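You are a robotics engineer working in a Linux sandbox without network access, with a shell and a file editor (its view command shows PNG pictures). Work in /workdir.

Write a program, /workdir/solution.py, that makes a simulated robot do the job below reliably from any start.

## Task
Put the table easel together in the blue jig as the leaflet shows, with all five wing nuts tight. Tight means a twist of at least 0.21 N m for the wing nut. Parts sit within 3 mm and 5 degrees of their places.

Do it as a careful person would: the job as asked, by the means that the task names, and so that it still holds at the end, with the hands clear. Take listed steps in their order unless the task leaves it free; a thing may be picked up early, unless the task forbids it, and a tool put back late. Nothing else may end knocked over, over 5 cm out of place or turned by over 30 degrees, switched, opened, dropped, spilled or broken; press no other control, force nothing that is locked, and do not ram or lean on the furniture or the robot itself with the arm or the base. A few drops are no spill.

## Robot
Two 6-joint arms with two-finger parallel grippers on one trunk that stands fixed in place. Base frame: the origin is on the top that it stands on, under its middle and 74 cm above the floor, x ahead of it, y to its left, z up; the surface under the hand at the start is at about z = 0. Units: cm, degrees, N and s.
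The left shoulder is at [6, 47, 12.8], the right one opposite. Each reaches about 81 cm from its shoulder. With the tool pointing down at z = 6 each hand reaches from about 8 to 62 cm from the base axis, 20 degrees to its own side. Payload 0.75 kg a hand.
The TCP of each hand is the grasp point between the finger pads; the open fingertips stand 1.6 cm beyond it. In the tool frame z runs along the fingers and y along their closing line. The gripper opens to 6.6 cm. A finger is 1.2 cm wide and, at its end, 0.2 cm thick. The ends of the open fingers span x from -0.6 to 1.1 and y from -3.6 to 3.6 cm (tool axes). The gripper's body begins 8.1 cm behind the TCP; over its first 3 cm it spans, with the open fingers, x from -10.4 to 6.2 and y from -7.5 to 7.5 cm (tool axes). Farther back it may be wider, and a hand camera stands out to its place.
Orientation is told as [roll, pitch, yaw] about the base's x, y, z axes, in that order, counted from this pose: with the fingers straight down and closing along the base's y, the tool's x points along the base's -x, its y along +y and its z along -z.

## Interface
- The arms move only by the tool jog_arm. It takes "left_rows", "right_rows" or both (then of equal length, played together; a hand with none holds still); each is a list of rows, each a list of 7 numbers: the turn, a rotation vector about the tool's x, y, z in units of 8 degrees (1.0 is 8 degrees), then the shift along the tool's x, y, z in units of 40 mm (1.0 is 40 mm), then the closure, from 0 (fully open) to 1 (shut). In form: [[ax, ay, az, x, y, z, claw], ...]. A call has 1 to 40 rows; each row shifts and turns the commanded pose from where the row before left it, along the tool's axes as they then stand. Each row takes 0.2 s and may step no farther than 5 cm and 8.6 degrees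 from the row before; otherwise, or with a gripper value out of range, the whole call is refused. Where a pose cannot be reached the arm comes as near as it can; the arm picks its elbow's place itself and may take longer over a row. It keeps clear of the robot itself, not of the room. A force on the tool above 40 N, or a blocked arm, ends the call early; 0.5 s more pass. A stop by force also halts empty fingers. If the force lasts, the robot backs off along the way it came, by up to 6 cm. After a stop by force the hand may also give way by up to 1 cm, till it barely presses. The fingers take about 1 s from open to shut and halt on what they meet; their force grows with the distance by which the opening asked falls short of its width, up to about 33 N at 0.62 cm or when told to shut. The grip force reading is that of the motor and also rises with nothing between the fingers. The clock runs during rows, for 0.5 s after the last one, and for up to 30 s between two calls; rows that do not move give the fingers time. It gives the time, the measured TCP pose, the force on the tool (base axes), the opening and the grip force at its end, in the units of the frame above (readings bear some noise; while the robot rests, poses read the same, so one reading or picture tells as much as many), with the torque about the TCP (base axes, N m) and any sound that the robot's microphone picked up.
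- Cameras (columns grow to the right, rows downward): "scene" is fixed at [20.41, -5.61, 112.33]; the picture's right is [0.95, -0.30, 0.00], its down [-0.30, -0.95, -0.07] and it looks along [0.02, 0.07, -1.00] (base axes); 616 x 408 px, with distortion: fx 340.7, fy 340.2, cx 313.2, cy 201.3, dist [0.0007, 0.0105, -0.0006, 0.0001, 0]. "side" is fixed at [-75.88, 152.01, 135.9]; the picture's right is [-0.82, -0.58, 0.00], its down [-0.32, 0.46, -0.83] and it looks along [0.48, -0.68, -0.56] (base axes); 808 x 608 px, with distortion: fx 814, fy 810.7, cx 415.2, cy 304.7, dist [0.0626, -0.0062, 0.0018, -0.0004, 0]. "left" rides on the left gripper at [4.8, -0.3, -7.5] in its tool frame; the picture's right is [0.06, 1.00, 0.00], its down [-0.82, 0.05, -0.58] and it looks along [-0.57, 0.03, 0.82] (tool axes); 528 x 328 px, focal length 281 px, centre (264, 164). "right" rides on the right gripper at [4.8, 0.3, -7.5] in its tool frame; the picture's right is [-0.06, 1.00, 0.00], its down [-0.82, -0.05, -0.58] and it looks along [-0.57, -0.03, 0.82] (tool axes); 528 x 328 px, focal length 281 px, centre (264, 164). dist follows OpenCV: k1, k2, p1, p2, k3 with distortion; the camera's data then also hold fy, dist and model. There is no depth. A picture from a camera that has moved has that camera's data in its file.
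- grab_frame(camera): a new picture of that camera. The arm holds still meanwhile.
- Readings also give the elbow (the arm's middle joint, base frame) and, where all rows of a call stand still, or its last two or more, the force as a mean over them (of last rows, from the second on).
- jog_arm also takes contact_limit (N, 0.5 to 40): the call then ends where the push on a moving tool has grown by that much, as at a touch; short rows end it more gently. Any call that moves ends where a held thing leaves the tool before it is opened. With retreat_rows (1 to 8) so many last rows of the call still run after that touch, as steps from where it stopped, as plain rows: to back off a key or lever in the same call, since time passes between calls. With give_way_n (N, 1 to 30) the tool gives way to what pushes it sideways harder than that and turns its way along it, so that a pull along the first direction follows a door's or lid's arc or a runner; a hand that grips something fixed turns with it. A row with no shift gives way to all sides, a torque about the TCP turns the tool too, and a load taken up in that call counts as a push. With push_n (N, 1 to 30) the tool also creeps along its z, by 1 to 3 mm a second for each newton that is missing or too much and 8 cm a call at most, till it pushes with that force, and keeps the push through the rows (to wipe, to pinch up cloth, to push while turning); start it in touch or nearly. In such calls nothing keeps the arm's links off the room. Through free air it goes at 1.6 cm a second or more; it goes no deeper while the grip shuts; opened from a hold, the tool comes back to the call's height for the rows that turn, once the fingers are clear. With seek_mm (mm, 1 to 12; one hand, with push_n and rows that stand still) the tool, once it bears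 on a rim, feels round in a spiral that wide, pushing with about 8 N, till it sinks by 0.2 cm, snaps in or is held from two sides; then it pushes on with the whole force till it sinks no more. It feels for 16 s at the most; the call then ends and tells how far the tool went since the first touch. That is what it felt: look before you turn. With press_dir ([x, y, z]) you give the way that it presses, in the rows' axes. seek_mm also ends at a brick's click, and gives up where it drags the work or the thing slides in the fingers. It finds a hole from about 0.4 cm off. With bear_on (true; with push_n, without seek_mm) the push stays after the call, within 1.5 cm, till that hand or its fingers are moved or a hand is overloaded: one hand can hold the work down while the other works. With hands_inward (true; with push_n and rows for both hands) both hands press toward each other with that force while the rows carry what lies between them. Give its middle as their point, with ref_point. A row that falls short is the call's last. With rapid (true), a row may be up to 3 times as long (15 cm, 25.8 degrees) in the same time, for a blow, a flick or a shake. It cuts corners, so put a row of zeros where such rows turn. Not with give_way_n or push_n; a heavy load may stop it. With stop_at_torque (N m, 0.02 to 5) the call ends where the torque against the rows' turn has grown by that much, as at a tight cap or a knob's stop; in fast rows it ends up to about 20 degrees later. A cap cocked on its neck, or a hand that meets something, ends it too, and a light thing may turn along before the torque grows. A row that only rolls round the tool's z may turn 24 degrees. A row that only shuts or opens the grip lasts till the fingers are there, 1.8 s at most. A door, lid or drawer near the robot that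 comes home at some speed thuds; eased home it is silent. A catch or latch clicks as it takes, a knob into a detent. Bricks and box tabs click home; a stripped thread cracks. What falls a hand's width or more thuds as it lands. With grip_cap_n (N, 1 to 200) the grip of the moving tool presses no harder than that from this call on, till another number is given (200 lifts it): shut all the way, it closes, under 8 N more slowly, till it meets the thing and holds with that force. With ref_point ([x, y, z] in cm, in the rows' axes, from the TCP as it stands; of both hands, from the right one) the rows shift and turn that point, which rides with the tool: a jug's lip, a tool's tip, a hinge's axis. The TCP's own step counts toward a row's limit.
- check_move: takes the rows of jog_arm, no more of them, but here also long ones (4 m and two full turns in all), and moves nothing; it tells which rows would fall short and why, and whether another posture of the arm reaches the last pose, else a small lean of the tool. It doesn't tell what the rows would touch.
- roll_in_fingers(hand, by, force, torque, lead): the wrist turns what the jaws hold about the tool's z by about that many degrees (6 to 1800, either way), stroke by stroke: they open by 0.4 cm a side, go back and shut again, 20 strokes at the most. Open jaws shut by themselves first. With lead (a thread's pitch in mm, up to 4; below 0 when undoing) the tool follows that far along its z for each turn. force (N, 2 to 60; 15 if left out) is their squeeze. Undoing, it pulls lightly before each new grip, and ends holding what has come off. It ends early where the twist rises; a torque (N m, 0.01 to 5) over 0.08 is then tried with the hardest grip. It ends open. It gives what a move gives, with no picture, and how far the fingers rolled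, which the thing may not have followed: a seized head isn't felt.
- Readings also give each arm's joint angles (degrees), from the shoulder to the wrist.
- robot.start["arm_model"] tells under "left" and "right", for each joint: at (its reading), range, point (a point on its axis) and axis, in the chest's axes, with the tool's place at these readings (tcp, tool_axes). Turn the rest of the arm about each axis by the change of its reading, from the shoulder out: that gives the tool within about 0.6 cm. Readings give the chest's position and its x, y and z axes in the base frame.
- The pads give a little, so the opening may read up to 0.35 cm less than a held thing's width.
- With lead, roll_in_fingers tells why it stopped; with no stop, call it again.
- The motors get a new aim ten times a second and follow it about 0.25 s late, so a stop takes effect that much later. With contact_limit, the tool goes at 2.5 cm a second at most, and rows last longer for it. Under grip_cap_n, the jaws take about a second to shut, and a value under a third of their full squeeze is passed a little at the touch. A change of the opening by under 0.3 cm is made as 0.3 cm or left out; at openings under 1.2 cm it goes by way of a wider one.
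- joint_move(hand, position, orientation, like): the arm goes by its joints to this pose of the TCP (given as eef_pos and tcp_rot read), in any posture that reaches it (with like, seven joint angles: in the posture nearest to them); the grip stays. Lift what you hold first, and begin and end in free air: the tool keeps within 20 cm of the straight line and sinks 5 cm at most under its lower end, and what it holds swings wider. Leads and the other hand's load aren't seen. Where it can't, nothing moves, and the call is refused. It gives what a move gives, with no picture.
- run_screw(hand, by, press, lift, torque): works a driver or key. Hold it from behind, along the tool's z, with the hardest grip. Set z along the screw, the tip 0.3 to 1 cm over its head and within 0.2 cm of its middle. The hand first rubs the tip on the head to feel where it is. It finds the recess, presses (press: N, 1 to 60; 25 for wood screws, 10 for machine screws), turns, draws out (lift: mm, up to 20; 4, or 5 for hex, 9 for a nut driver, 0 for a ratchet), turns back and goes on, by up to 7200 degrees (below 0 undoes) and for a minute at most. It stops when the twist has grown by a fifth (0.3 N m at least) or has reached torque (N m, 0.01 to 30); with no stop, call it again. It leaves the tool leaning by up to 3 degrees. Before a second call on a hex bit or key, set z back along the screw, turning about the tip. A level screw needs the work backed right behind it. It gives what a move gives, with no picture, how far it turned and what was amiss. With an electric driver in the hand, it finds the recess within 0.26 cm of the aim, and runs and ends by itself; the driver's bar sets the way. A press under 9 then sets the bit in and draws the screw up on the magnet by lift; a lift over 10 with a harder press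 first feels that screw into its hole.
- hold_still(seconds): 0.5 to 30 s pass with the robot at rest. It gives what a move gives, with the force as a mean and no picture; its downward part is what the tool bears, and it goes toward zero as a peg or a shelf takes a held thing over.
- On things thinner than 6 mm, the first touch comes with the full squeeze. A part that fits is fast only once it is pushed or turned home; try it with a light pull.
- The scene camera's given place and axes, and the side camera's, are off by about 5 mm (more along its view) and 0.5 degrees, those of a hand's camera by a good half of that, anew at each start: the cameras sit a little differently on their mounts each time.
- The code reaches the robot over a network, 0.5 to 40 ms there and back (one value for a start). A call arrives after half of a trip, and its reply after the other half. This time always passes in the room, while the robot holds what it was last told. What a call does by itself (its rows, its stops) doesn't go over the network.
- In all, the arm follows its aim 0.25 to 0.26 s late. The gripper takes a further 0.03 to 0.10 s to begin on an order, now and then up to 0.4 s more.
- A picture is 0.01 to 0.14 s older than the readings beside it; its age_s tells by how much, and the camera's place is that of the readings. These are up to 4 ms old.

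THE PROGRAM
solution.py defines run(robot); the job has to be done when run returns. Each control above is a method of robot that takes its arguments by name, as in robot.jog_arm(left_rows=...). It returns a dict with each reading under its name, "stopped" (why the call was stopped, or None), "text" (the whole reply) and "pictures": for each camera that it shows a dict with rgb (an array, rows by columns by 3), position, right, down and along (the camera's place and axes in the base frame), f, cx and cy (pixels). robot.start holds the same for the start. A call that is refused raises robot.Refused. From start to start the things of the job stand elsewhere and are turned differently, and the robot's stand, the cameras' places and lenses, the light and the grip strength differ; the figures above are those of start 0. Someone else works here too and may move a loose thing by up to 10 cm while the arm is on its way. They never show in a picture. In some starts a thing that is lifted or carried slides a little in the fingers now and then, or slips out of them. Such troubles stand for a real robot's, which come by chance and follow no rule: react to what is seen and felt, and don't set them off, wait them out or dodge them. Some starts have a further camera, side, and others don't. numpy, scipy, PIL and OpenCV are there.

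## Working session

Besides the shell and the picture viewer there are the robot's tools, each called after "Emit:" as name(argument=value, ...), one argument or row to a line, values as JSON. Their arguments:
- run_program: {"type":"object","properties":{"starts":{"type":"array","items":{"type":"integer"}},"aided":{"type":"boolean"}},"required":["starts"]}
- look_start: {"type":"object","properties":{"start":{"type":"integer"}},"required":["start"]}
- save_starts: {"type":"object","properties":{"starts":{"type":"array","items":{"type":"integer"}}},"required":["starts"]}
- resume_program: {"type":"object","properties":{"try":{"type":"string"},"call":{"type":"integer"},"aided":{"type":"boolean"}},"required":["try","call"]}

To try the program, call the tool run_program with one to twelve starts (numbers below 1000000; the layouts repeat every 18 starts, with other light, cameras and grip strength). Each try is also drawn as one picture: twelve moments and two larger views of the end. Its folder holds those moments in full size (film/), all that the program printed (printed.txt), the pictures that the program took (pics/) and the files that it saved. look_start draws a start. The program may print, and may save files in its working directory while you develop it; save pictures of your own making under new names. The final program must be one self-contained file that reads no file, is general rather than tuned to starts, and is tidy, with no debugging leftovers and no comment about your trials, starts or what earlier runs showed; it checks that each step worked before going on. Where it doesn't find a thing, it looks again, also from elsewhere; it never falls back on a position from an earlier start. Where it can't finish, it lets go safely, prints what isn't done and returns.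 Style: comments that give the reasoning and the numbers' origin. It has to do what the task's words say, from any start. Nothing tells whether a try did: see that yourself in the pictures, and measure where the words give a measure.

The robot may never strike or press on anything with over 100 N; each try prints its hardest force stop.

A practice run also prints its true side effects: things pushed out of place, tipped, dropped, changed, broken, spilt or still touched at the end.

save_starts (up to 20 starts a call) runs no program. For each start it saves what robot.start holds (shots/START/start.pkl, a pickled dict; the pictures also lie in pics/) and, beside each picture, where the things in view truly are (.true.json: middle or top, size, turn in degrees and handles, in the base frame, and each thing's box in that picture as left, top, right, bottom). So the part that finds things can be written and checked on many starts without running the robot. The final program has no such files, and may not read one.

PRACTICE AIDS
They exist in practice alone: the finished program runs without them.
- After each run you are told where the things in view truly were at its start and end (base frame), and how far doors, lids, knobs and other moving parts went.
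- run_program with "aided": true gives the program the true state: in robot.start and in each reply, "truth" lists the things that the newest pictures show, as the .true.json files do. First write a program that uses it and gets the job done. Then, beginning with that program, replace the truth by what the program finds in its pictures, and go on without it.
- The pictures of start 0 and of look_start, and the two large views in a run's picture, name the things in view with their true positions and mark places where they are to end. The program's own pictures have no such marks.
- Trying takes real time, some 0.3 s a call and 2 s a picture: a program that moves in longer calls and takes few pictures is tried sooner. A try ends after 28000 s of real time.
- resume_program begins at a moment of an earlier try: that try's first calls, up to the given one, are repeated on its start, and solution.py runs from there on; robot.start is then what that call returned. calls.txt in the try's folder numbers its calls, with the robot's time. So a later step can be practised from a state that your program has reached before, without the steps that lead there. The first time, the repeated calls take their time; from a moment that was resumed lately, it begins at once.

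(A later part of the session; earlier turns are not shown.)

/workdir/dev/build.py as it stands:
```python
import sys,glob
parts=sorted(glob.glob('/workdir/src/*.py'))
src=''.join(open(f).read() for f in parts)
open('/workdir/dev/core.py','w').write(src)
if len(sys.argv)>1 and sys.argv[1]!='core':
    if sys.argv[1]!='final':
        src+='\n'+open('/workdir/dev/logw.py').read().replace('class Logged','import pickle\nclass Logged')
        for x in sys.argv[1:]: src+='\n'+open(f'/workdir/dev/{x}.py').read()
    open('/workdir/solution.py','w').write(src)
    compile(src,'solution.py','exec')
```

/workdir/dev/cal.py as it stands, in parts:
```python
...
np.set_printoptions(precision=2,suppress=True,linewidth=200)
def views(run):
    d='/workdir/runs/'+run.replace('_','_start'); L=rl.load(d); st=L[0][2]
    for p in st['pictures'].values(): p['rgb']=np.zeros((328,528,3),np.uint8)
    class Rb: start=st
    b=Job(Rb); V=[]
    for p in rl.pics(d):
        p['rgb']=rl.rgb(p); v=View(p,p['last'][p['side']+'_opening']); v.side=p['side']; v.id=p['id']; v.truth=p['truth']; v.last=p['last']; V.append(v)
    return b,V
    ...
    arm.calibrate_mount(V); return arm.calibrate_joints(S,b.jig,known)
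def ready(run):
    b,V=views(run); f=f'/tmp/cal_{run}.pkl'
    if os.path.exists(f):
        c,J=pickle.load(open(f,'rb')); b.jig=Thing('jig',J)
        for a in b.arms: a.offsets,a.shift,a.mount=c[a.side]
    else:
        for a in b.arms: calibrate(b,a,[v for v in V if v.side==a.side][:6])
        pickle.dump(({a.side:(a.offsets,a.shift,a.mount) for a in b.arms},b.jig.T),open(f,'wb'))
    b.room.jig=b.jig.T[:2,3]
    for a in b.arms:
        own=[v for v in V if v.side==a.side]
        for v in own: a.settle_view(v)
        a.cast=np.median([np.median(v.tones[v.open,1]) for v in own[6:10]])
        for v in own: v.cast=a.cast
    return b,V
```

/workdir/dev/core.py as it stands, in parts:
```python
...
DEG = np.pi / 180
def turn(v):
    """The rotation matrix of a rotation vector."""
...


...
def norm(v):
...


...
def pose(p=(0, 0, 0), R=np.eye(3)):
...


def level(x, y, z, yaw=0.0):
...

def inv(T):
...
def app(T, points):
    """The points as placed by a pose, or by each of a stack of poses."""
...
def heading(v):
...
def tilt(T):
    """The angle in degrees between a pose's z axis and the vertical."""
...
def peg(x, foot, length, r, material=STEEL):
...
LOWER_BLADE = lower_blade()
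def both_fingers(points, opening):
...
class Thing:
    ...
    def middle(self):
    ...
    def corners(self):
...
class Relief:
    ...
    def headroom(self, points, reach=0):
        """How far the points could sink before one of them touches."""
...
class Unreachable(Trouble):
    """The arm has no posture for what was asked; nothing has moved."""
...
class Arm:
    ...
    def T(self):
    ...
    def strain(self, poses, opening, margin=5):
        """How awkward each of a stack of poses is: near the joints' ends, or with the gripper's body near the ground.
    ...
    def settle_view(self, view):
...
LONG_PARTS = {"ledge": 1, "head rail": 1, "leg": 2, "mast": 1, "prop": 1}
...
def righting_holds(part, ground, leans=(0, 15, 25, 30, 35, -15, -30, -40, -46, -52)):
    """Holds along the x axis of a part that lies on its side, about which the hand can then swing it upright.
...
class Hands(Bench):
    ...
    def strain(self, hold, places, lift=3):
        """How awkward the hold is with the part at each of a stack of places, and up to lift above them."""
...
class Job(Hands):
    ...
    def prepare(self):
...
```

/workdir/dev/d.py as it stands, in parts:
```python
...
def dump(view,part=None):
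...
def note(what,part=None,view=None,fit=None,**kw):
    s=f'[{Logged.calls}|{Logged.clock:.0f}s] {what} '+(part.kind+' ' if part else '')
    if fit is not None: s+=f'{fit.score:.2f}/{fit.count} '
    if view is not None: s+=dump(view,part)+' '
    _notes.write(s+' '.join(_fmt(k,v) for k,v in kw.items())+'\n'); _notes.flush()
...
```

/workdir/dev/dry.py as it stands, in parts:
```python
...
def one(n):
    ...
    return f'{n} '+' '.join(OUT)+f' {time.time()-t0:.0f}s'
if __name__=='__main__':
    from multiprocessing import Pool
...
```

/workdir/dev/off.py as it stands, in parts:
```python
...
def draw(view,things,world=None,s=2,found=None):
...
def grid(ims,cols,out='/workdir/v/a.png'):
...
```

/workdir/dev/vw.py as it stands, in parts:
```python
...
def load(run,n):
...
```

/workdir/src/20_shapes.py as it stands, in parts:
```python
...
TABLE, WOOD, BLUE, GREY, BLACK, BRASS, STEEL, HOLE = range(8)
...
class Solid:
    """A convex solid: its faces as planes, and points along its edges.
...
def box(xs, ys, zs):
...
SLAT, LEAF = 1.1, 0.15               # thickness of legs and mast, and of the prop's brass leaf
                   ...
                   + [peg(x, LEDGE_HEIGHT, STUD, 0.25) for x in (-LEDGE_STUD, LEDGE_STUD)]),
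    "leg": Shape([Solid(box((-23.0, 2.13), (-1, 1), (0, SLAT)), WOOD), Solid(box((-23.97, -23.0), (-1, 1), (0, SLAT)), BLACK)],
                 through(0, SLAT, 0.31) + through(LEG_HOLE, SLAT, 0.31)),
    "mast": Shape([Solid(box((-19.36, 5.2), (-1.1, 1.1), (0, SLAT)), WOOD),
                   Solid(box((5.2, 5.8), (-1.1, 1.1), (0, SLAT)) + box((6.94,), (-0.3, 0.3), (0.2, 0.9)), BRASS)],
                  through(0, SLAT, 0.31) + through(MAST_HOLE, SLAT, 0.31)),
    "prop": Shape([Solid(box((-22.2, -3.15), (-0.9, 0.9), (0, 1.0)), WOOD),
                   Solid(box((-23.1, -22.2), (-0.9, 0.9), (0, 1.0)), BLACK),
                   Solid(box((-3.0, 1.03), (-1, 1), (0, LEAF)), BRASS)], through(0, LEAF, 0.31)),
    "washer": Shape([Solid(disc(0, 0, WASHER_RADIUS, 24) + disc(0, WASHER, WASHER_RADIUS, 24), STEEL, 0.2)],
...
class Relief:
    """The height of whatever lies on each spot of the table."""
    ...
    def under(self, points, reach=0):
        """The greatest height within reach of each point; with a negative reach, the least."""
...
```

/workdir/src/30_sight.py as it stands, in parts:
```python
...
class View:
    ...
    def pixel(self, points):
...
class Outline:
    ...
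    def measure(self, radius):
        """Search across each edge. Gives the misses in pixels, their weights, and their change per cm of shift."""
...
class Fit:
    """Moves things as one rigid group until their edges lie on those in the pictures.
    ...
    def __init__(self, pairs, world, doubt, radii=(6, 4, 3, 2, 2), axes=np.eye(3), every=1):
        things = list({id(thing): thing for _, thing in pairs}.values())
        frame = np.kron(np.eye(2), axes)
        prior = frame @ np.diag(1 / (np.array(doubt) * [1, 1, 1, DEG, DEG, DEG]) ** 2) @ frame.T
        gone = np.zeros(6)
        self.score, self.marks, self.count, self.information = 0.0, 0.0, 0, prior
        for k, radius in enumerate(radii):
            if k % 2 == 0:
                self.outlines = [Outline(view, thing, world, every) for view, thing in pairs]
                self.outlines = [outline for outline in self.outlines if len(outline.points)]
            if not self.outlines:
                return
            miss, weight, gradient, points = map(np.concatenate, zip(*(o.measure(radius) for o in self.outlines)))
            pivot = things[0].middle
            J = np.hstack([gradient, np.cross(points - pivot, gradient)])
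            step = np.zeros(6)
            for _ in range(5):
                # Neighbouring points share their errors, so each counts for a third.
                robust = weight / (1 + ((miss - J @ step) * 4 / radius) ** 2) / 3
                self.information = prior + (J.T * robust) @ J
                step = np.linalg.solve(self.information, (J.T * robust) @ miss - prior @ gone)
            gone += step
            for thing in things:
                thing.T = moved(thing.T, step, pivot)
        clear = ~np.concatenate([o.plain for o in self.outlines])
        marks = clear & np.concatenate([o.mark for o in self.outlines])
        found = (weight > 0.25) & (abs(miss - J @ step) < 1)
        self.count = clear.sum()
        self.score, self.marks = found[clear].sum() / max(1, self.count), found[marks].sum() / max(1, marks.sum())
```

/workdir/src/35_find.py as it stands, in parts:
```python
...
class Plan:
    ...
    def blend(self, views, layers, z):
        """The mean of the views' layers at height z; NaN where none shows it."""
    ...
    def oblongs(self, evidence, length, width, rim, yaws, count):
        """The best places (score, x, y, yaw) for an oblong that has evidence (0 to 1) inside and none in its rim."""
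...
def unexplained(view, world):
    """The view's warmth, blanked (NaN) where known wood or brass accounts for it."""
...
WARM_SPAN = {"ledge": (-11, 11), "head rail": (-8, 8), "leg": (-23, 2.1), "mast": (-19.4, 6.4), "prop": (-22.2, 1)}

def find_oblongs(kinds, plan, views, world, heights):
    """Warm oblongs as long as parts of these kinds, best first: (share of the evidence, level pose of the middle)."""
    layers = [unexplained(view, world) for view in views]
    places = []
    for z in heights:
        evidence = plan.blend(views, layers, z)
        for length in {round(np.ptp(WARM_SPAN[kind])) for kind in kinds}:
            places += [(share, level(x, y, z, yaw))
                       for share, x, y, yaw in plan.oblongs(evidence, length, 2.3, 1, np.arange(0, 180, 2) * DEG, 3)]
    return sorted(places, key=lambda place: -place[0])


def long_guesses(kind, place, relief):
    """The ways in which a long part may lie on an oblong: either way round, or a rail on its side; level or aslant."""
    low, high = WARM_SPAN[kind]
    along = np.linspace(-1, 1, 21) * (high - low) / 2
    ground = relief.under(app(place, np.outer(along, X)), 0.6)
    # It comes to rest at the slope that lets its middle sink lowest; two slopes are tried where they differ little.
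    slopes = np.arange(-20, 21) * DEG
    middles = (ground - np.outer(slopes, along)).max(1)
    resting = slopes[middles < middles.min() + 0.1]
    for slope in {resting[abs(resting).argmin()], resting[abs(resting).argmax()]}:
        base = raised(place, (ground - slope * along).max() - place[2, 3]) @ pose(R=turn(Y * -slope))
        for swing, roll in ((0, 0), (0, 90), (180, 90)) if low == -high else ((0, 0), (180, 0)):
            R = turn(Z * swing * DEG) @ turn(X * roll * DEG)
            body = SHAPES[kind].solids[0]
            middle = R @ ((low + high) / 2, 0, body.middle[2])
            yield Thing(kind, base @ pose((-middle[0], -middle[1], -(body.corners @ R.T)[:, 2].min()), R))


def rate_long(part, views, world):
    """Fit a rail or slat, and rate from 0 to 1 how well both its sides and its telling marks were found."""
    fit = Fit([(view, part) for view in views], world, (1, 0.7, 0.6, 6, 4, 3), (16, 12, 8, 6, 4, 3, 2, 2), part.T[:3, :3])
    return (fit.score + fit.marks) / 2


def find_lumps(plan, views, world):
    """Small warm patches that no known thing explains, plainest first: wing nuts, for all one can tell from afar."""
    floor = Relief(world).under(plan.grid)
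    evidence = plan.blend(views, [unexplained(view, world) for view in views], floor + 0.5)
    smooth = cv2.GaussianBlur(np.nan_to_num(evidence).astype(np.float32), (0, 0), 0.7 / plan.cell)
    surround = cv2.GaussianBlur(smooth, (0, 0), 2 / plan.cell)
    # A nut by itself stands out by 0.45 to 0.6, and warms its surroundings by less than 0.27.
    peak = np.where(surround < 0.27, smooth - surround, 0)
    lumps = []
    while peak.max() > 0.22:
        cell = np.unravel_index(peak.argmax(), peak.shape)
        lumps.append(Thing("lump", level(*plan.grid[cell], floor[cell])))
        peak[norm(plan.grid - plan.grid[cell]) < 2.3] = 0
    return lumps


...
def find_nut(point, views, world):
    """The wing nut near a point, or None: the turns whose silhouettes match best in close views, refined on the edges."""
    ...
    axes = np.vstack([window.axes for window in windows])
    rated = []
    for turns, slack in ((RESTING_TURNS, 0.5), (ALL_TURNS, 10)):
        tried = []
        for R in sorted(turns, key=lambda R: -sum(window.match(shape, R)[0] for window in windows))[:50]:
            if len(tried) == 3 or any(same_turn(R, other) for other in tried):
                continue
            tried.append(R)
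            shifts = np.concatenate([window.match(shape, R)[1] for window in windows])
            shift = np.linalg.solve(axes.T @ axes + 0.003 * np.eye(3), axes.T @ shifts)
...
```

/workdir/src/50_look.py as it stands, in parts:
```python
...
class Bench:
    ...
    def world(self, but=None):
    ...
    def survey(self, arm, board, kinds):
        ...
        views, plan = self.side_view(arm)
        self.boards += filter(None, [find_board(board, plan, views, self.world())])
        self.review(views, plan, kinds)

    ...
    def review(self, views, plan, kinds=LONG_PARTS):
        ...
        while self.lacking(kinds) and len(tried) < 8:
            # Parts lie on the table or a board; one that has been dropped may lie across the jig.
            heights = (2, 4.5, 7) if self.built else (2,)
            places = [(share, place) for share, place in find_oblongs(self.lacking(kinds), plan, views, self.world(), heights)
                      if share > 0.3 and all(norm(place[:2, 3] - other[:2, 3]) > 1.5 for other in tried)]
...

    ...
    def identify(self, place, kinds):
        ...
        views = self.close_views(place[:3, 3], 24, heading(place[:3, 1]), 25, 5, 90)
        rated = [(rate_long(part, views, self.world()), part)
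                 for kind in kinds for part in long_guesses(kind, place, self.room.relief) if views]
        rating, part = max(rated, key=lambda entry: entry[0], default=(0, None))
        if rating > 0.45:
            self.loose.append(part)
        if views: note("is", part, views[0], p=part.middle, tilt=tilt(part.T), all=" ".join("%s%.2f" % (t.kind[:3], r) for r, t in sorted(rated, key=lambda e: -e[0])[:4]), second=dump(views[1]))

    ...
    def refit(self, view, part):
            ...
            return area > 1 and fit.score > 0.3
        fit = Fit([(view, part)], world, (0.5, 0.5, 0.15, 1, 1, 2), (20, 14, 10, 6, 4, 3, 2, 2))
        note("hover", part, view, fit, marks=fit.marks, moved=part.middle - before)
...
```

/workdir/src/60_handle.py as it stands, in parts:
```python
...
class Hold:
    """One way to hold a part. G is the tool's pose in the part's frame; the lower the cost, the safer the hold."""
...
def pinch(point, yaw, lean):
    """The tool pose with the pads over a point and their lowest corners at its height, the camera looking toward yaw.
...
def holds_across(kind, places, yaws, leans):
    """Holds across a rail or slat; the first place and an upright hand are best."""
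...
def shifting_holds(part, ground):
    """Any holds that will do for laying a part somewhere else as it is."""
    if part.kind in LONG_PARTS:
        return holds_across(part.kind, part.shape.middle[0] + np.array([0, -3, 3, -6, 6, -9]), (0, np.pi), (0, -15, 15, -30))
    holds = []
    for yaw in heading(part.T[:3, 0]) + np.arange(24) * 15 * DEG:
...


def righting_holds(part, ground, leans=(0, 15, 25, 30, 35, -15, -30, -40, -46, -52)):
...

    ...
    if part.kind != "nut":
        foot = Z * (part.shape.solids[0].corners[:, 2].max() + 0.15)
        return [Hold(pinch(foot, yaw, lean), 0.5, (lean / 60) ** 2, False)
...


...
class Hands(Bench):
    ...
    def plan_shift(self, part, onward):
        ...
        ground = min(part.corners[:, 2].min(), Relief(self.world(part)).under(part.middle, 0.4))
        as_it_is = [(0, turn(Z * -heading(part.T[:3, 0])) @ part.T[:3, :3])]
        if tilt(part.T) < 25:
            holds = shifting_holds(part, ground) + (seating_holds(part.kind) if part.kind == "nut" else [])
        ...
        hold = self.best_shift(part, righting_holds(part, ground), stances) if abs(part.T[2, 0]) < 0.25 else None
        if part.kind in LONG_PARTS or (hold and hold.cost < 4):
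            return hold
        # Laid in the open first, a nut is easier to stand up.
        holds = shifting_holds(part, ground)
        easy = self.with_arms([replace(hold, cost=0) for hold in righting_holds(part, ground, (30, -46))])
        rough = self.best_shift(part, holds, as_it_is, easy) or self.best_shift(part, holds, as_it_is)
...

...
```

```bash
cd /workdir/dev && free -m | head -2 && sed -i 's/^def views(run):/def views(run,last=36):/; s/for p in rl.pics(d):/for p in rl.pics(d)[:last]:/; s/^def ready(run):/def ready(run,last=36):/; s/b,V=views(run); f=/b,V=views(run,last); f=/' cal.py && for k in leg prop mast ledge "head rail"; do python t22.py "$k"; done
```

```text
               total        used        free      shared  buff/cache   available
Mem:            3984         260        3826          13          45        3724
leg 12 [-23, 2.13, 1, 1.1, -23.97, 1, 1.1, 0.31, -18.28]
3 0.87 [-22.94   2.19   1.02   1.01 -23.89   0.97   0.98   0.31 -18.32]
3 0.89 [-22.95   2.2    1.02   1.01 -23.89   0.96   0.98   0.32 -18.34]
2 0.91 [-22.93   2.2    1.02   1.02 -23.87   0.96   1.     0.32 -18.32]
2 0.92 [-22.94   2.2    1.02   1.02 -23.88   0.96   1.     0.32 -18.33]
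[(np.float64(1.16), np.float64(0.3)), (np.float64(1.22), np.float64(0.7)), (np.float64(1.14), np.float64(0.4)), (np.float64(1.14), np.float64(0.8)), (np.float64(1.12), np.float64(0.3)), (np.float64(1.1), np.float64(0.3)), (np.float64(1.11), np.float64(0.3)), (np.float64(1.11), np.float64(0.4)), (np.float64(1.15), np.float64(0.4)), (np.float64(1.21), np.float64(0.4)), (np.float64(1.15), np.float64(0.1)), (np.float64(1.17), np.float64(0.7))]
prop 5 [-22.2, -3.15, 0.9, 1, -23.1, -3, 1.03, 1, 0.15, 0.31]
3 0.82 [-22.23  -3.19   0.89   0.84 -23.17  -3.03   1.01   0.98   0.15   0.32]
3 0.85 [-22.22  -3.2    0.89   0.81 -23.17  -3.07   1.01   0.97   0.16   0.33]
2 0.87 [-22.21  -3.22   0.89   0.81 -23.17  -3.1    1.01   0.97   0.17   0.33]
2 0.88 [-22.21  -3.23   0.89   0.82 -23.16  -3.12   1.     0.96   0.18   0.33]
[(np.float64(1.23), np.float64(1.6)), (np.float64(1.17), np.float64(1.4)), (np.float64(1.14), np.float64(0.8)), (np.float64(1.21), np.float64(1.5)), (np.float64(1.18), np.float64(0.8))]
mast 6 [-19.36, 5.2, 1.1, 1.1, 5.8, 6.94, 0.3, 0.31, -18, 0.2, 0.9]
3 0.87 [-19.3    5.24   1.12   1.04   5.83   6.86   0.21   0.31 -17.99   0.16   0.93]
3 0.89 [-19.3    5.27   1.12   1.03   5.86   6.88   0.16   0.31 -18.     0.18   0.95]
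2 0.91 [-19.29   5.28   1.12   1.04   5.88   6.88   0.14   0.31 -17.99   0.23   0.96]
2 0.91 [-19.29   5.29   1.12   1.04   5.88   6.88   0.12   0.31 -17.99   0.23   0.97]
[(np.float64(1.26), np.float64(1.1)), (np.float64(1.16), np.float64(0.9)), (np.float64(1.14), np.float64(0.6)), (np.float64(1.2), np.float64(0.9)), (np.float64(1.25), np.float64(0.4)), (np.float64(1.21), np.float64(1.1))]
ledge 6 [11, 1, 3.4, 1, 0.28, 9.2, 1.9, 0.25]
3 0.7 [10.93  0.96  3.44  0.92  0.27  9.2   1.86  0.26]
3 0.76 [10.94  0.95  3.44  0.88  0.27  9.21  1.85  0.26]
2 0.78 [10.94  0.95  3.44  0.87  0.27  9.22  1.85  0.27]
2 0.78 [10.94  0.95  3.44  0.86  0.27  9.22  1.86  0.27]
[(np.float64(1.21), np.float64(0.3)), (np.float64(1.17), np.float64(0.1)), (np.float64(1.01), np.float64(6.5)), (np.float64(1.1), np.float64(0.1)), (np.float64(0.06), np.float64(0.1)), (np.float64(1.04), np.float64(79.6))]
head rail 6 [8, 1.1, 1.2, 2.5, 0.25, 6, 1.9]
3 0.71 [7.96 1.07 1.07 2.52 0.26 6.02 1.88]
3 0.72 [7.98 1.07 0.97 2.53 0.27 6.04 1.89]
2 0.74 [7.98 1.08 0.93 2.53 0.27 6.05 1.89]
2 0.75 [7.99 1.08 0.89 2.53 0.27 6.05 1.89]
[(np.float64(1.35), np.float64(0.3)), (np.float64(1.33), np.float64(0.5)), (np.float64(1.26), np.float64(1.1)), (np.float64(1.23), np.float64(0.2)), (np.float64(1.22), np.float64(1.3)), (np.float64(1.16), np.float64(1.0))]
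```

```bash
cd /workdir && grep -h "oblong" runs/026_*/notes.txt | awk '{print $4,$5,$6}' | awk -F'[=,]' '$4>48 || $4<-50' | sort | uniq -c | sort -rn | head -8; echo; cut -c1-200 runs/026_start7/notes.txt | head -24 | tail -22; echo; grep -n "placed\|TROUBLE\|lowered leg\|held leg" runs/026_start6/notes.txt | cut -c1-220 | head -30; grep -h "route" runs/026_*/notes.txt | cut -d' ' -f2- | sort | uniq -c | sort -rn | head
```

```text
      1 share=0.50 p=43.62,56.37,7.00 yaw=0.00
      1 share=0.43 p=41.41,57.11,4.50 yaw=0.00
      1 share=0.41 p=22.91,56.86,4.50 yaw=0.00
      1 share=0.32 p=42.41,58.36,2.00 yaw=0.00

[22|33s] oblong #1 share=0.78 p=30.57,-35.13,2.00 yaw=6.00
[26|39s] is head rail #3 p=30.95,-35.07,2.74 tilt=0.99 all=hea0.85 hea0.40 hea0.26 led0.22 second=#2
[26|39s] oblong #4 share=0.49 p=36.32,-23.63,2.00 yaw=0.00
[30|45s] is ledge #6 p=36.95,-21.48,1.43 tilt=90.02 all=led0.69 led0.45 led0.39 second=#5
[30|45s] lumps at=29,-49,1 42,-47,1 19,-32,0 28,-44,1 37,-46,1 40,-8,2 26,-15,2 40,-10,2 40,-13,2 22,-15,2
[44|69s] calibrated scores=0.98,0.99,0.95,0.87,0.88,0.82,0.99 misfit=3.55 jig=34.22,-6.40
[52|80s] board leg board 0.74/415 share=0.8675560355186462 p=34.42,27.88,0.55 yaw=2.75
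[52|80s] oblong #7 share=0.84 p=34.32,36.37,2.00 yaw=2.00
[56|86s] is leg #9 p=34.05,36.46,2.08 tilt=1.93 all=leg0.84 mas0.83 pro0.59 pro0.49 second=#8
[56|86s] oblong #10 share=0.81 p=36.82,18.12,2.00 yaw=20.00
[60|92s] is prop #12 p=36.67,18.01,1.93 tilt=1.30 all=pro0.83 pro0.51 mas0.46 mas0.46 second=#11
[60|92s] oblong #13 share=0.81 p=34.57,30.62,2.00 yaw=2.00
[64|99s] is leg #15 p=34.38,30.81,2.20 tilt=1.43 all=leg0.78 mas0.75 leg0.51 mas0.45 second=#14
[64|99s] oblong #16 share=0.74 p=34.32,25.12,2.00 yaw=2.00
[68|105s] is mast #18 p=34.67,25.13,2.07 tilt=2.19 all=mas0.89 mas0.45 second=#17
[68|105s] CHECKPOINT 0 
[68|105s] TROUBLE step=the ledge why=no hand can take the ledge as it lies
[77|118s] still? head rail rating=0.92 moved=0.73
[77|118s] still? ledge rating=0.67 moved=1.03
[77|118s] lumps at=28,-44,1
[77|118s] TROUBLE step=the ledge why=no hand can take the ledge as it lies
[85|132s] still? head rail rating=0.92 moved=0.75

27:[120|164s] placed ledge 0.81/162 #24 off=0.15 gap=0.13,0.03,0.02,0.32,-1.09,-0.01 second=#23 tr=[21.5,-1.6,4.3]y-90.0t0
42:[229|277s] placed head rail 0.56/147 #34 off=0.74 gap=0.01,0.50,0.45,0.55,0.20,-0.63 second=#33 tr=[39.5,-1.0,6.1]y-90.0t3
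43:[229|277s] TROUBLE step=the head rail why=the head rail is not in its seat
52:[291|350s] placed head rail 0.67/138 #39 off=0.10 gap=0.03,-0.07,0.04,-0.13,-0.11,0.11 second=#38 tr=[39.5,-1.6,5.7]y-90.0t0
57:[311|375s] TROUBLE step=the right leg why=the fingers did not close on the leg
67:[327|402s] TROUBLE step=the right leg why=no hand can take the leg as it lies
81:[351|447s] TROUBLE step=the right leg why=no hand can take the leg as it lies
99:[427|548s] held leg 0.88/60 #70 marks=0.40 G=0.04,-0.06,-0.12,-0.04,-0.46,0.20
100:[438|558s] held leg 0.87/54 #71 marks=0.50 G=-0.00,0.00,-0.11,-0.00,-0.38,-0.02
101:[450|568s] lowered leg short=2.01 miss=-0.11,-0.16,-2.01,-0.28,0.30,-0.30 force=0.90,1.60,9.50 pressed=0.39
102:[452|570s] held leg 0.88/56 #72 marks=0.50 G=0.07,0.04,-0.07,0.02,-0.26,-0.17
103:[464|580s] held leg 0.85/54 #73 marks=0.40 G=-0.07,-0.00,-0.05,0.00,-0.17,0.01
104:[484|598s] lowered leg short=0.14 miss=-0.07,-0.04,-0.14,-0.24,0.21,0.03 force=0.20,1.00,12.00 pressed=0.30
106:[490|606s] placed leg 0.84/213 #76 off=0.21 gap=0.14,0.01,0.07,-0.56,0.09,-0.02 second=#75 tr=[28.9,-9.4,5.6]y-80.0t0
111:[510|628s] TROUBLE step=the left leg why=the fingers did not close on the leg
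129:[553|699s] TROUBLE step=the left leg why=no hand can take the leg as it lies
139:[602|765s] held leg 0.75/105 #97 marks=0.67 G=0.14,0.04,-0.18,-0.04,-1.67,-0.18
140:[605|767s] held leg 0.80/85 #98 marks=0.88 G=0.04,0.00,0.01,-0.01,-0.04,-0.03
142:[620|780s] lowered leg short=1.93 miss=-0.01,-0.05,-1.93,-0.71,0.48,0.11 force=4.40,16.90,9.50 pressed=1.46
143:[622|782s] held leg 0.74/98 #100 marks=0.88 G=-0.00,-0.01,-0.06,0.01,-0.32,0.05
145:[634|792s] held leg 0.82/87 #102 marks=0.88 G=-0.01,-0.02,0.00,0.01,-0.02,0.07
146:[640|798s] lowered leg short=1.88 miss=-0.04,-0.06,-1.88,0.00,0.14,-0.01 force=2.80,17.60,9.40 pressed=0.32
147:[642|799s] held leg 0.78/98 #103 marks=0.88 G=-0.05,-0.00,-0.13,-0.01,-0.60,0.03
149:[653|808s] held leg 0.84/87 #105 marks=0.94 G=0.00,-0.01,-0.01,0.01,-0.00,0.03
150:[663|818s] lowered leg short=1.89 miss=0.04,-0.06,-1.89,-0.39,0.22,-0.20 force=2.50,18.50,8.50 pressed=0.75
151:[665|819s] held leg 0.73/98 #106 marks=0.94 G=-0.06,-0.00,-0.13,-0.01,-0.63,0.02
153:[676|828s] held leg 0.83/86 #108 marks=0.88 G=0.01,-0.01,-0.03,0.01,-0.06,0.04
154:[684|836s] lowered leg short=1.88 miss=-0.05,-0.05,-1.88,0.04,-0.02,-0.00 force=4.00,16.40,9.60 pressed=0.44
155:[686|838s] held leg 0.72/93 #109 marks=0.75 G=-0.07,0.00,-0.18,0.01,-0.77,-0.01
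157:[694|844s] held leg 0.84/85 #111 marks=0.88 G=-0.01,0.00,0.01,-0.00,0.05,-0.01
      1 route faults=1 n=4 why=q[] wall[[ 4.  1. 26.]] head9.6
```

```bash
cd /workdir && python - <<'E'
p='src/20_shapes.py'; s=open(p).read()
s=s.replace("box((-23.0, 2.13), (-1, 1), (0, SLAT)), WOOD), Solid(box((-23.97, -23.0)","box((-22.92, 2.2), (-1, 1), (0, SLAT)), WOOD), Solid(box((-23.88, -22.92)")
s=s.replace("box((-19.36, 5.2), (-1.1, 1.1)","box((-19.3, 5.3), (-1.1, 1.1)").replace("box((5.2, 5.8), (-1.1, 1.1), (0, SLAT)) + box((6.94,), (-0.3, 0.3), (0.2, 0.9))","box((5.3, 5.9), (-1.1, 1.1), (0, SLAT)) + box((6.9,), (-0.12, 0.12), (0.2, 1))")
s=s.replace("box((-22.2, -3.15), (-0.9, 0.9), (0, 1.0))","box((-22.2, -3.2), (-0.9, 0.9), (0, 0.9))").replace("box((-23.1, -22.2), (-0.9, 0.9), (0, 1.0))","box((-23.15, -22.2), (-0.9, 0.9), (0, 0.9))").replace("box((-3.0, 1.03), (-1, 1), (0, LEAF))","box((-3.1, 1), (-1, 1), (0, LEAF))")
open(p,'w').write(s)
p='src/30_sight.py'; s=open(p).read()
s=s.replace("""            miss, weight, gradient, points = map(np.concatenate, zip(*(o.measure(radius) for o in self.outlines)))
""","""            miss, weight, gradient, points = map(np.concatenate, zip(*(o.measure(radius) for o in self.outlines)))
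            clear = ~np.concatenate([o.plain for o in self.outlines])
            # A thing must not gain by hiding the part of its outline that does not fit.
            self.count = max(clear.sum(), int(0.8 * self.count) if k % 2 == 0 else self.count)
""")
s=s.replace("""        clear = ~np.concatenate([o.plain for o in self.outlines])
        marks = clear &""","""        marks = clear &""")
s=s.replace("        self.count = clear.sum()\n","")
s=s.replace("self.count = max(clear.sum(), int(0.8 * self.count) if k % 2 == 0 else self.count)","first = first or clear.sum()")
s=s.replace("            # A thing must not gain by hiding the part of its outline that does not fit.\n","")
s=s.replace("gone = np.zeros(6)\n        self.score","gone, first = np.zeros(6), 0\n        self.score")
s=s.replace("""        self.score, self.marks = found[clear].sum() / max(1, self.count), found[marks].sum() / max(1, marks.sum())""",
"""        # A thing must not gain by sinking into another and hiding what does not fit.
        self.count = max(1, clear.sum(), 0.75 * first)
        self.score, self.marks = found[clear].sum() / self.count, found[marks].sum() / max(1, marks.sum())""")
open(p,'w').write(s)
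p='src/35_find.py'; s=open(p).read()
old=s[s.index("def rate_long("):s.index("def find_lumps(")]
new='''def rate_long(part, views, world, slack=1):
    """Fit a rail or slat, and rate from 0 to 1 how well both its sides and its telling marks were found.

    What it rests on fixes its height and tilt better than pictures do; slack widens the doubt about these."""
    fit = Fit([(view, part) for view in views], world, (1, 0.7, 0.06 * slack, 0.5 * slack, 0.25 * slack, 3),
              (16, 12, 8, 6, 4, 3, 2, 2), turn(Z * heading(part.T[:3, 0])))
    return (fit.score + min(fit.marks, 1.5 * fit.score)) / 2


'''
s=s.replace(old,new)
old=s[s.index("def find_oblongs("):s.index("def long_guesses(")]
new='''def ground_along(place, length, relief):
    """Points along an oblong's axis, counted from its middle, and the heights of what lies under them."""
    along = np.linspace(-1, 1, 21) * length / 2
    return along, relief.under(app(place, np.outer(along, X)), 0.6)


def find_oblongs(kinds, plan, views, world):
    """Warm oblongs as long as parts of these kinds, best first: (share of the evidence, level pose of the middle)."""
    layers, relief = [unexplained(view, world) for view in views], Relief(world)
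    places = []
    # Parts lie on the table or a board; one that has been dropped may lie across the jig.
    for z in (2, 4.5, 7):
        evidence = plan.blend(views, layers, z)
        for length in {round(np.ptp(WARM_SPAN[kind])) for kind in kinds}:
            for share, x, y, yaw in plan.oblongs(evidence, length, 2.3, 1, np.arange(0, 180, 2) * DEG, 3):
                place = level(x, y, z, yaw)
                if z < ground_along(place, length, relief)[1].max() + (3.6 if length == 22 else 2.6):
                    places.append((share, place))
    return sorted(places, key=lambda place: -place[0])


'''
s=s.replace(old,new)
s=s.replace("""    along = np.linspace(-1, 1, 21) * (high - low) / 2
    ground = relief.under(app(place, np.outer(along, X)), 0.6)
""","""    along, ground = ground_along(place, high - low, relief)
""")
s=s.replace("for length in {round(np.ptp(WARM_SPAN[kind])) for kind in kinds}:","for length, tall in {(round(np.ptp(WARM_SPAN[kind])), kind == \"ledge\") for kind in kinds}:").replace("(3.6 if length == 22 else 2.6)","2.6 + tall")
open(p,'w').write(s)
p='src/50_look.py'; s=open(p).read()
s=s.replace("""            # Parts lie on the table or a board; one that has been dropped may lie across the jig.
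            heights = (2, 4.5, 7) if self.built else (2,)
""","").replace("self.world(), heights)","self.world())")
old=s[s.index("        rated = [(rate_long(part, views, self.world()), part)"):s.index("        if rating > 0.45:")]
new='''        rated = []
        for slack in (1, 10):
            rated += [(rate_long(part, views, self.world(), slack) - slack / 100, part)
                      for kind in kinds for part in long_guesses(kind, place, self.room.relief) if views]
            rating, part = max(rated, key=lambda entry: entry[0], default=(0, None))
            if rating > 0.7:
                break
'''
s=s.replace(old,new).replace("if rating > 0.45:\n            self.loose.append(part)","if rating > 0.55:\n            self.loose.append(part)")
s=s.replace("fit = Fit([(view, part)], world, (0.5, 0.5, 0.15, 1, 1, 2), (20, 14, 10, 6, 4, 3, 2, 2))","fit = Fit([(view, part)], world, (0.5, 0.5, 0.08, 0.4, 0.4, 2), (20, 14, 10, 6, 4, 3, 2, 2))")
open(p,'w').write(s)
E
cd dev && python build.py core && cat > t23.py <<'E'
"""replay prepare() on recorded pictures"""
from cal import *
from off import true_things
def fmt(v):
    return ','.join(f'{x:.2f}' for x in v.ravel()) if isinstance(v,np.ndarray) else f'{v:.2f}' if isinstance(v,float) else str(v)
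def note(what,part=None,view=None,fit=None,**kw): print('  ',what,part.kind if part else '',f'{fit.score:.2f}' if fit else '',' '.join(k+'='+fmt(v) for k,v in kw.items() if k not in('second','tr')))
core.note=note
def replay(run,last=36):
    b,V=views(run,last); Q={s:[v for v in V if v.side==s] for s in('left','right')}
    for a in b.arms:
        def glance(point,dist,yaw,pitch=0,roll=0,row=100,floor=14,a=a):
            for v in Q[a.side]: a.settle_view(v); v.cast=a.cast
            if dist>30 or not b.boards or dist!=24 or len([1 for x in b.boards])<(2 if a.side=='left' else 1): return Q[a.side].pop(0)
            v=min(Q[a.side],key=lambda v:norm(v.pixel(point)-(264,row))+30*abs(norm(v.T[:3,3]-point)-dist)/10)
            if norm(v.pixel(point)-(264,row))>60: raise Unreachable('none')
            Q[a.side].remove(v); return v
        a.glance=glance; a.travel=lambda *x:None; a.grip=lambda *x:None
    b.prepare(); return b,V
if __name__=='__main__':
  for run in sys.argv[1:]:
    print(run); b,V=replay(run)
    if run=='026_7':
        l=[t for t in b.loose if t.kind=='ledge'][0]; pickle.dump([(t.kind,t.T) for t in b.world()],open('/tmp/w7.pkl','wb'))
        print(l.T,[t for v in V[:14] for t in v.truth or [] if 'ledge' in t['name']][0])
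E
python t23.py 026_7 026_14 026_6
```

```text
026_7
   calibrated   scores=0.83,0.99,0.91,0.90,0.88,0.90,0.99 misfit=0.66 jig=34.24,-6.08
   board rail board 0.78 share=0.8894098 p=38.37,-38.32,0.92 yaw=-0.60
   oblong   share=0.76 p=31.24,-35.12,2.00 yaw=6.00
   is head rail  p=31.47,-35.06,2.88 tilt=0.03 all=hea0.70 hea0.68 hea0.18 hea0.17
   oblong   share=0.48 p=37.24,-21.37,2.00 yaw=2.00
   is ledge  p=37.55,-21.36,1.59 tilt=80.82 all=led0.62 led0.60 led0.41 led0.37
   lumps   at=29,-49,1 28,-44,1 43,-48,1 19,-32,0 38,-47,1
   calibrated   scores=0.89,0.99,0.96,0.95,0.92,0.93,0.99 misfit=0.64 jig=34.24,-6.08
   board leg board 0.82 share=0.8863171 p=34.29,28.25,0.56 yaw=3.22
   oblong   share=0.87 p=34.24,36.63,2.00 yaw=4.00
   is leg  p=33.78,36.69,1.65 tilt=0.03 all=leg0.96 leg0.52 pro0.39 mas0.29
   oblong   share=0.86 p=34.49,31.13,2.00 yaw=4.00
   is leg  p=34.10,31.07,1.64 tilt=0.25 all=leg0.88 leg0.45 pro0.34 mas0.29
   oblong   share=0.82 p=36.49,18.38,2.00 yaw=22.00
   is prop  p=36.42,18.32,1.54 tilt=0.11 all=pro0.85 pro0.50 mas0.30 mas0.25
   oblong   share=0.74 p=33.99,25.38,2.00 yaw=4.00
   is mast  p=34.49,25.49,1.65 tilt=0.24 all=mas0.80 mas0.33
[[ -1.     0.02  -0.02  37.6 ]
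 [ -0.02  -0.16   0.99 -23.98]
 [  0.02   0.99   0.16   1.17]
 [  0.     0.     0.     1.  ]] {'name': 'picture ledge', 'centre': [38.6, -21.8, 1.5], 'size': [22.0, 2.0, 5.3], 'yaw': 180.0, 'tilt': 78, 'foot_top_z': [0.0, 3.0]}
026_14
   calibrated   scores=0.92,0.96,0.97,0.83,0.91,0.91,0.98 misfit=0.53 jig=25.71,-6.07
   board rail board 0.60 share=0.7605766 p=28.70,-38.45,0.94 yaw=1.33
   oblong   share=0.73 p=28.74,-35.58,2.00 yaw=2.00
   is head rail  p=28.70,-35.63,2.91 tilt=0.05 all=hea0.82 hea0.24 hea0.17 led0.16
   oblong   share=0.62 p=28.49,-30.58,4.50 yaw=2.00
   is ledge  p=28.61,-30.47,3.75 tilt=0.32 all=led0.77 led0.23 led0.21
   lumps   at=18,-25,0 25,-48,1 11,-32,0 40,-49,1 19,-46,1
   calibrated   scores=0.87,1.00,0.98,0.90,0.90,0.91,0.98 misfit=0.69 jig=25.71,-6.07
   board leg board 0.83 share=0.8607506 p=24.98,29.38,0.57 yaw=3.56
   oblong   share=0.80 p=25.99,21.17,2.00 yaw=4.00
   is prop  p=25.47,21.11,1.56 tilt=0.19 all=pro0.93 pro0.48 leg0.31 mas0.26
   oblong   share=0.79 p=25.24,32.17,2.00 yaw=4.00
   is leg  p=24.78,32.22,1.68 tilt=0.08 all=leg0.97 leg0.53 mas0.28 mas0.24
   oblong   share=0.79 p=24.74,37.67,2.00 yaw=4.00
   is leg  p=24.46,37.78,1.69 tilt=0.15 all=leg0.96 leg0.51 mas0.41 mas0.24
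   oblong   share=0.66 p=24.74,26.67,2.00 yaw=4.00
   is mast  p=25.21,26.68,1.69 tilt=0.04 all=mas0.96 mas0.44
026_6
   calibrated   scores=0.74,0.97,0.98,0.91,0.90,0.87,0.99 misfit=0.84 jig=30.48,-1.19
   board rail board 0.55 share=0.82503605 p=34.14,-33.50,0.96 yaw=1.47
   oblong   share=0.77 p=24.26,-27.68,2.00 yaw=176.00
   is head rail  p=24.34,-27.77,2.90 tilt=0.09 all=hea0.71 hea0.68 hea0.19 hea0.19
   oblong   share=0.43 p=34.01,-20.43,2.00 yaw=178.00
   is ledge  p=34.18,-19.67,2.63 tilt=0.31 all=led0.89 led0.30 led0.23
   lumps   at=47,-31,1 38,-37,1 21,-36,1 34,-43,1 40,-41,1
   calibrated   scores=0.96,0.99,0.98,0.95,0.89,0.95,0.97 misfit=0.72 jig=30.48,-1.19
   board leg board 0.70 share=0.859601 p=32.51,31.35,0.54 yaw=-1.52
   oblong   share=0.82 p=33.26,39.82,2.00 yaw=178.00
   is leg  p=32.83,39.75,1.67 tilt=0.12 all=leg0.99 leg0.52 mas0.28 mas0.27
   oblong   share=0.81 p=27.01,19.57,2.00 yaw=6.00
   is prop  p=26.57,19.35,1.36 tilt=17.66 all=pro0.82 pro0.73 pro0.70 pro0.55
   oblong   share=0.79 p=33.01,34.32,2.00 yaw=178.00
   is leg  p=32.66,34.15,1.66 tilt=0.08 all=leg0.91 leg0.52 mas0.34 mas0.26
   oblong   share=0.66 p=32.26,28.57,2.00 yaw=178.00
   is mast  p=32.54,28.59,1.69 tilt=0.05 all=mas0.98 mas0.46
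```

```bash
cd /workdir/dev && cat > t24.py <<'E'
from cal import *
b,V=ready('026_7')
W=[Thing(k,T) for k,T in pickle.load(open('/tmp/w7.pkl','rb'))]
b.jig=W[0]; b.boards=[t for t in W if 'board' in t.kind]; b.loose=[t for t in W[1:] if 'board' not in t.kind]
l=[t for t in b.loose if t.kind=='ledge'][0]
R=[v for v in V if v.side=='right'][10:14]
vs=sorted(R,key=lambda v:norm(v.pixel(l.middle)-(264,90)))[:2]
for i in range(3):
    print(rate_long(l,vs,b.world(),10),tilt(l.T),l.middle,l.corners[:,2].min())
grid([draw(v,b.world(),b.world(),1.6) for v in vs],2)
rel=Relief(b.world(l))
for h in righting_holds(l,0):
    T=l.T@h.G
    print(round(180-tilt(T)),T[:3,2],[round(float(rel.headroom(app(T,both_fingers(LOWER_BLADE,h.width+p)),m)),2) for p,m in((0,0),(1.8,.4),(.8,0))],[b.strain(replace(h,arm=a),l.T[None])[0] for a in b.arms])
E
python t24.py
```

```text
0.7215425531914894 80.54607340728674 [ 37.57 -21.37   1.64] -0.025754477325560465
0.7371505376344086 80.47731796113777 [ 37.57 -21.37   1.65] -0.027581491276872372
0.7197204301075268 80.48915022730938 [ 37.57 -21.38   1.65] -0.026637749363089158
50 [ 0.   -0.77 -0.64] [-0.22, -0.47, -0.23] [np.float64(inf), np.float64(inf)]
41 [-0.   -0.65 -0.76] [-0.13, -0.46, -0.14] [np.float64(0.699043232062823), np.float64(inf)]
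36 [-0.   -0.58 -0.81] [-0.37, -0.39, -0.38] [np.float64(0.11602279871324285), np.float64(inf)]
120 [ 0.03 -0.86  0.51] [-3.21, -3.82, -3.22] [np.float64(inf), np.float64(inf)]
128 [ 0.03 -0.78  0.62] [-3.7, -3.73, -3.71] [np.float64(inf), np.float64(inf)]
135 [ 0.03 -0.7   0.71] [-4.07, -4.33, -4.08] [np.float64(inf), np.float64(inf)]
110 [ 0.03 -0.94  0.35] [-3.38, -3.85, -3.39] [np.float64(inf), np.float64(inf)]
120 [ 0.03 -0.86  0.51] [-3.92, -3.94, -3.93] [np.float64(inf), np.float64(inf)]
125 [ 0.03 -0.81  0.58] [-4.2, -4.22, -4.21] [np.float64(inf), np.float64(inf)]
41 [-0.   -0.65 -0.76] [-0.18, -0.46, -0.19] [np.float64(inf), np.float64(inf)]
33 [-0.01 -0.54 -0.84] [-0.33, -0.35, -0.34] [np.float64(inf), np.float64(inf)]
26 [-0.01 -0.43 -0.9 ] [-0.23, -0.25, -0.24] [np.float64(0.47143649293076995), np.float64(inf)]
```

View /workdir/v/a.png

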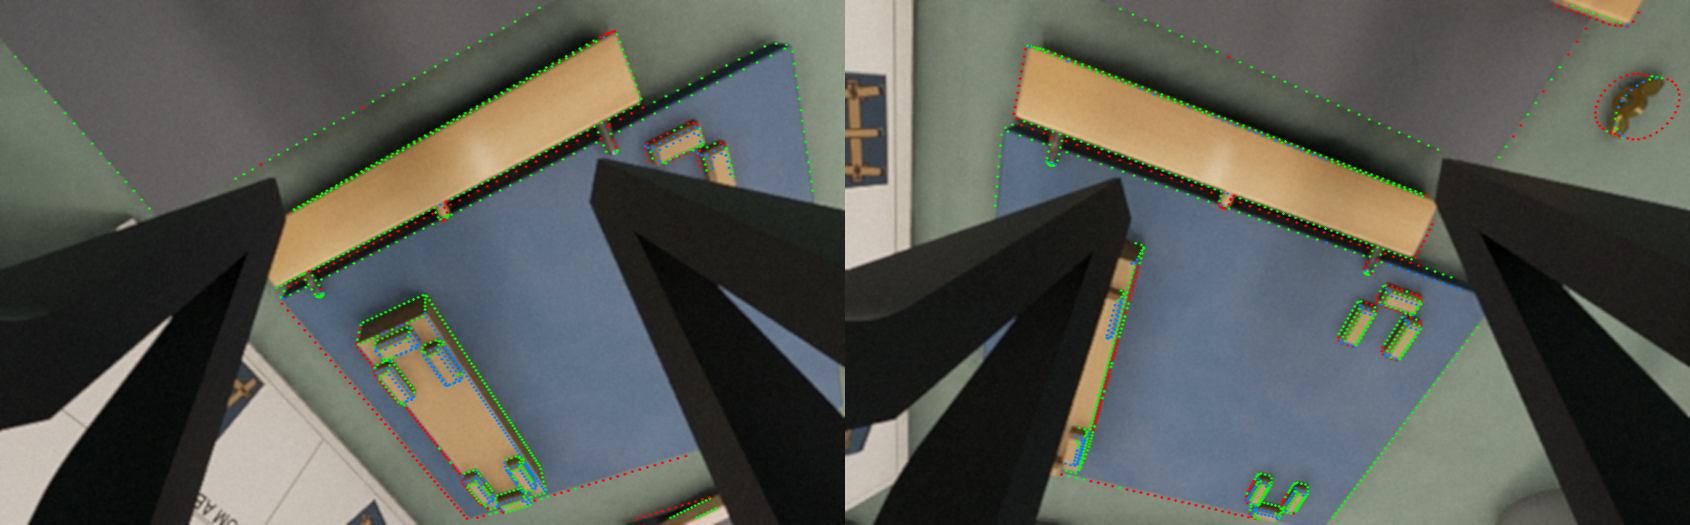

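```bash
cd /workdir && python - <<'E'
p='src/60_handle.py'; s=open(p).read()
s=s.replace("""    if part.kind in LONG_PARTS:
        return holds_across(part.kind, part.shape.middle[0] + np.array([0, -3, 3, -6, 6, -9]), (0, np.pi), (0, -15, 15, -30))
""","""    if part.kind in LONG_PARTS and tilt(part.T) < 45:
        return holds_across(part.kind, part.shape.middle[0] + np.array([0, -3, 3, -6, 6, -9]), (0, np.pi), (0, -15, 15, -30))
    if part.kind in LONG_PARTS:
        # A rail on its side is taken by its top and bottom faces, beside its middle peg.
        body = part.shape.solids[0]
        flat = pose(body.middle, turn(X * -90 * DEG * np.sign(part.T[2, 1])))
        return [Hold(flat @ pinch(np.array([x, 0, z]), yaw, lean), 2 * body.middle[2], 0.1 * abs(x) + z + 1 + (lean / 40) ** 2)
                for x in (-2.2, 2.2, -4, 4) for z in (-0.7, -0.3, 0.1, 0.4) for yaw in (0, np.pi) for lean in (0, -15, 15)]
""")
s=s.replace("foot = Z * (part.shape.solids[0].corners[:, 2].max() + 0.15)","foot = Z * (part.shape.solids[0].corners[:, 2].max() + 0.22)")
s=s.replace("""        as_it_is = [(0, turn(Z * -heading(part.T[:3, 0])) @ part.T[:3, :3])]
""","")
s=s.replace("""        if part.kind in LONG_PARTS or (hold and hold.cost < 4):
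            return hold
        # Laid in the open first, a nut is easier to stand up.
        holds = shifting_holds(part, ground)
""","""        if hold and hold.cost < 4:
            return hold
        # Laid in the open first, it is easier to stand up.
        holds = shifting_holds(part, ground)
        as_it_is = [(0, turn(Z * -heading(part.T[:3, 0])) @ part.T[:3, :3] if part.kind == "nut" else
                     turn(X * 90 * DEG * np.sign(part.T[2, 1])))]
""")
open(p,'w').write(s)
E
cd dev && python build.py core && cat > t25.py <<'E'
exec(open('/workdir/dev/dry.py').read().split("if __name__")[0])
m=make
def make(n):
    b=m(n); W=[Thing(k,T) for k,T in pickle.load(open('/tmp/w7.pkl','rb'))]; C=b.jig.T@inv(W[0].T)
    [t for t in b.loose if t.kind=='ledge'][0].T=C@[t for t in W if t.kind=='ledge'][0].T
    return b
print(one(7))
E
python t25.py; cd .. && python dev/build.py d e7
```

```text
7 (r3.6 w0.5 36>45 r0@36,-7) led:r0.0/0 hea:r0.0/0 (l1.1 w2.0 0>0 r0@16,-7) leg:r0.0/0 leg:l0.0/0 mas:l0.3/20 pro:l0.8/20 was:r0.0/0 (r0.3 w1.9 0>0 r115@30,-30) (r2.9 w3.2 30>53 r32@34,-30) nut:r0.0/0 (r2.4 w3.2 30>53 r32@34,-40) nut:r0.0/0 (r2.3 w3.2 30>53 r32@38,-42) nut:r0.1/0 (r2.3 w3.2 30>53 r32@40,-46) nut:r0.0/0 (r2.4 w3.2 30>53 r32@36,-46) nut:r2.0/10 5s
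```

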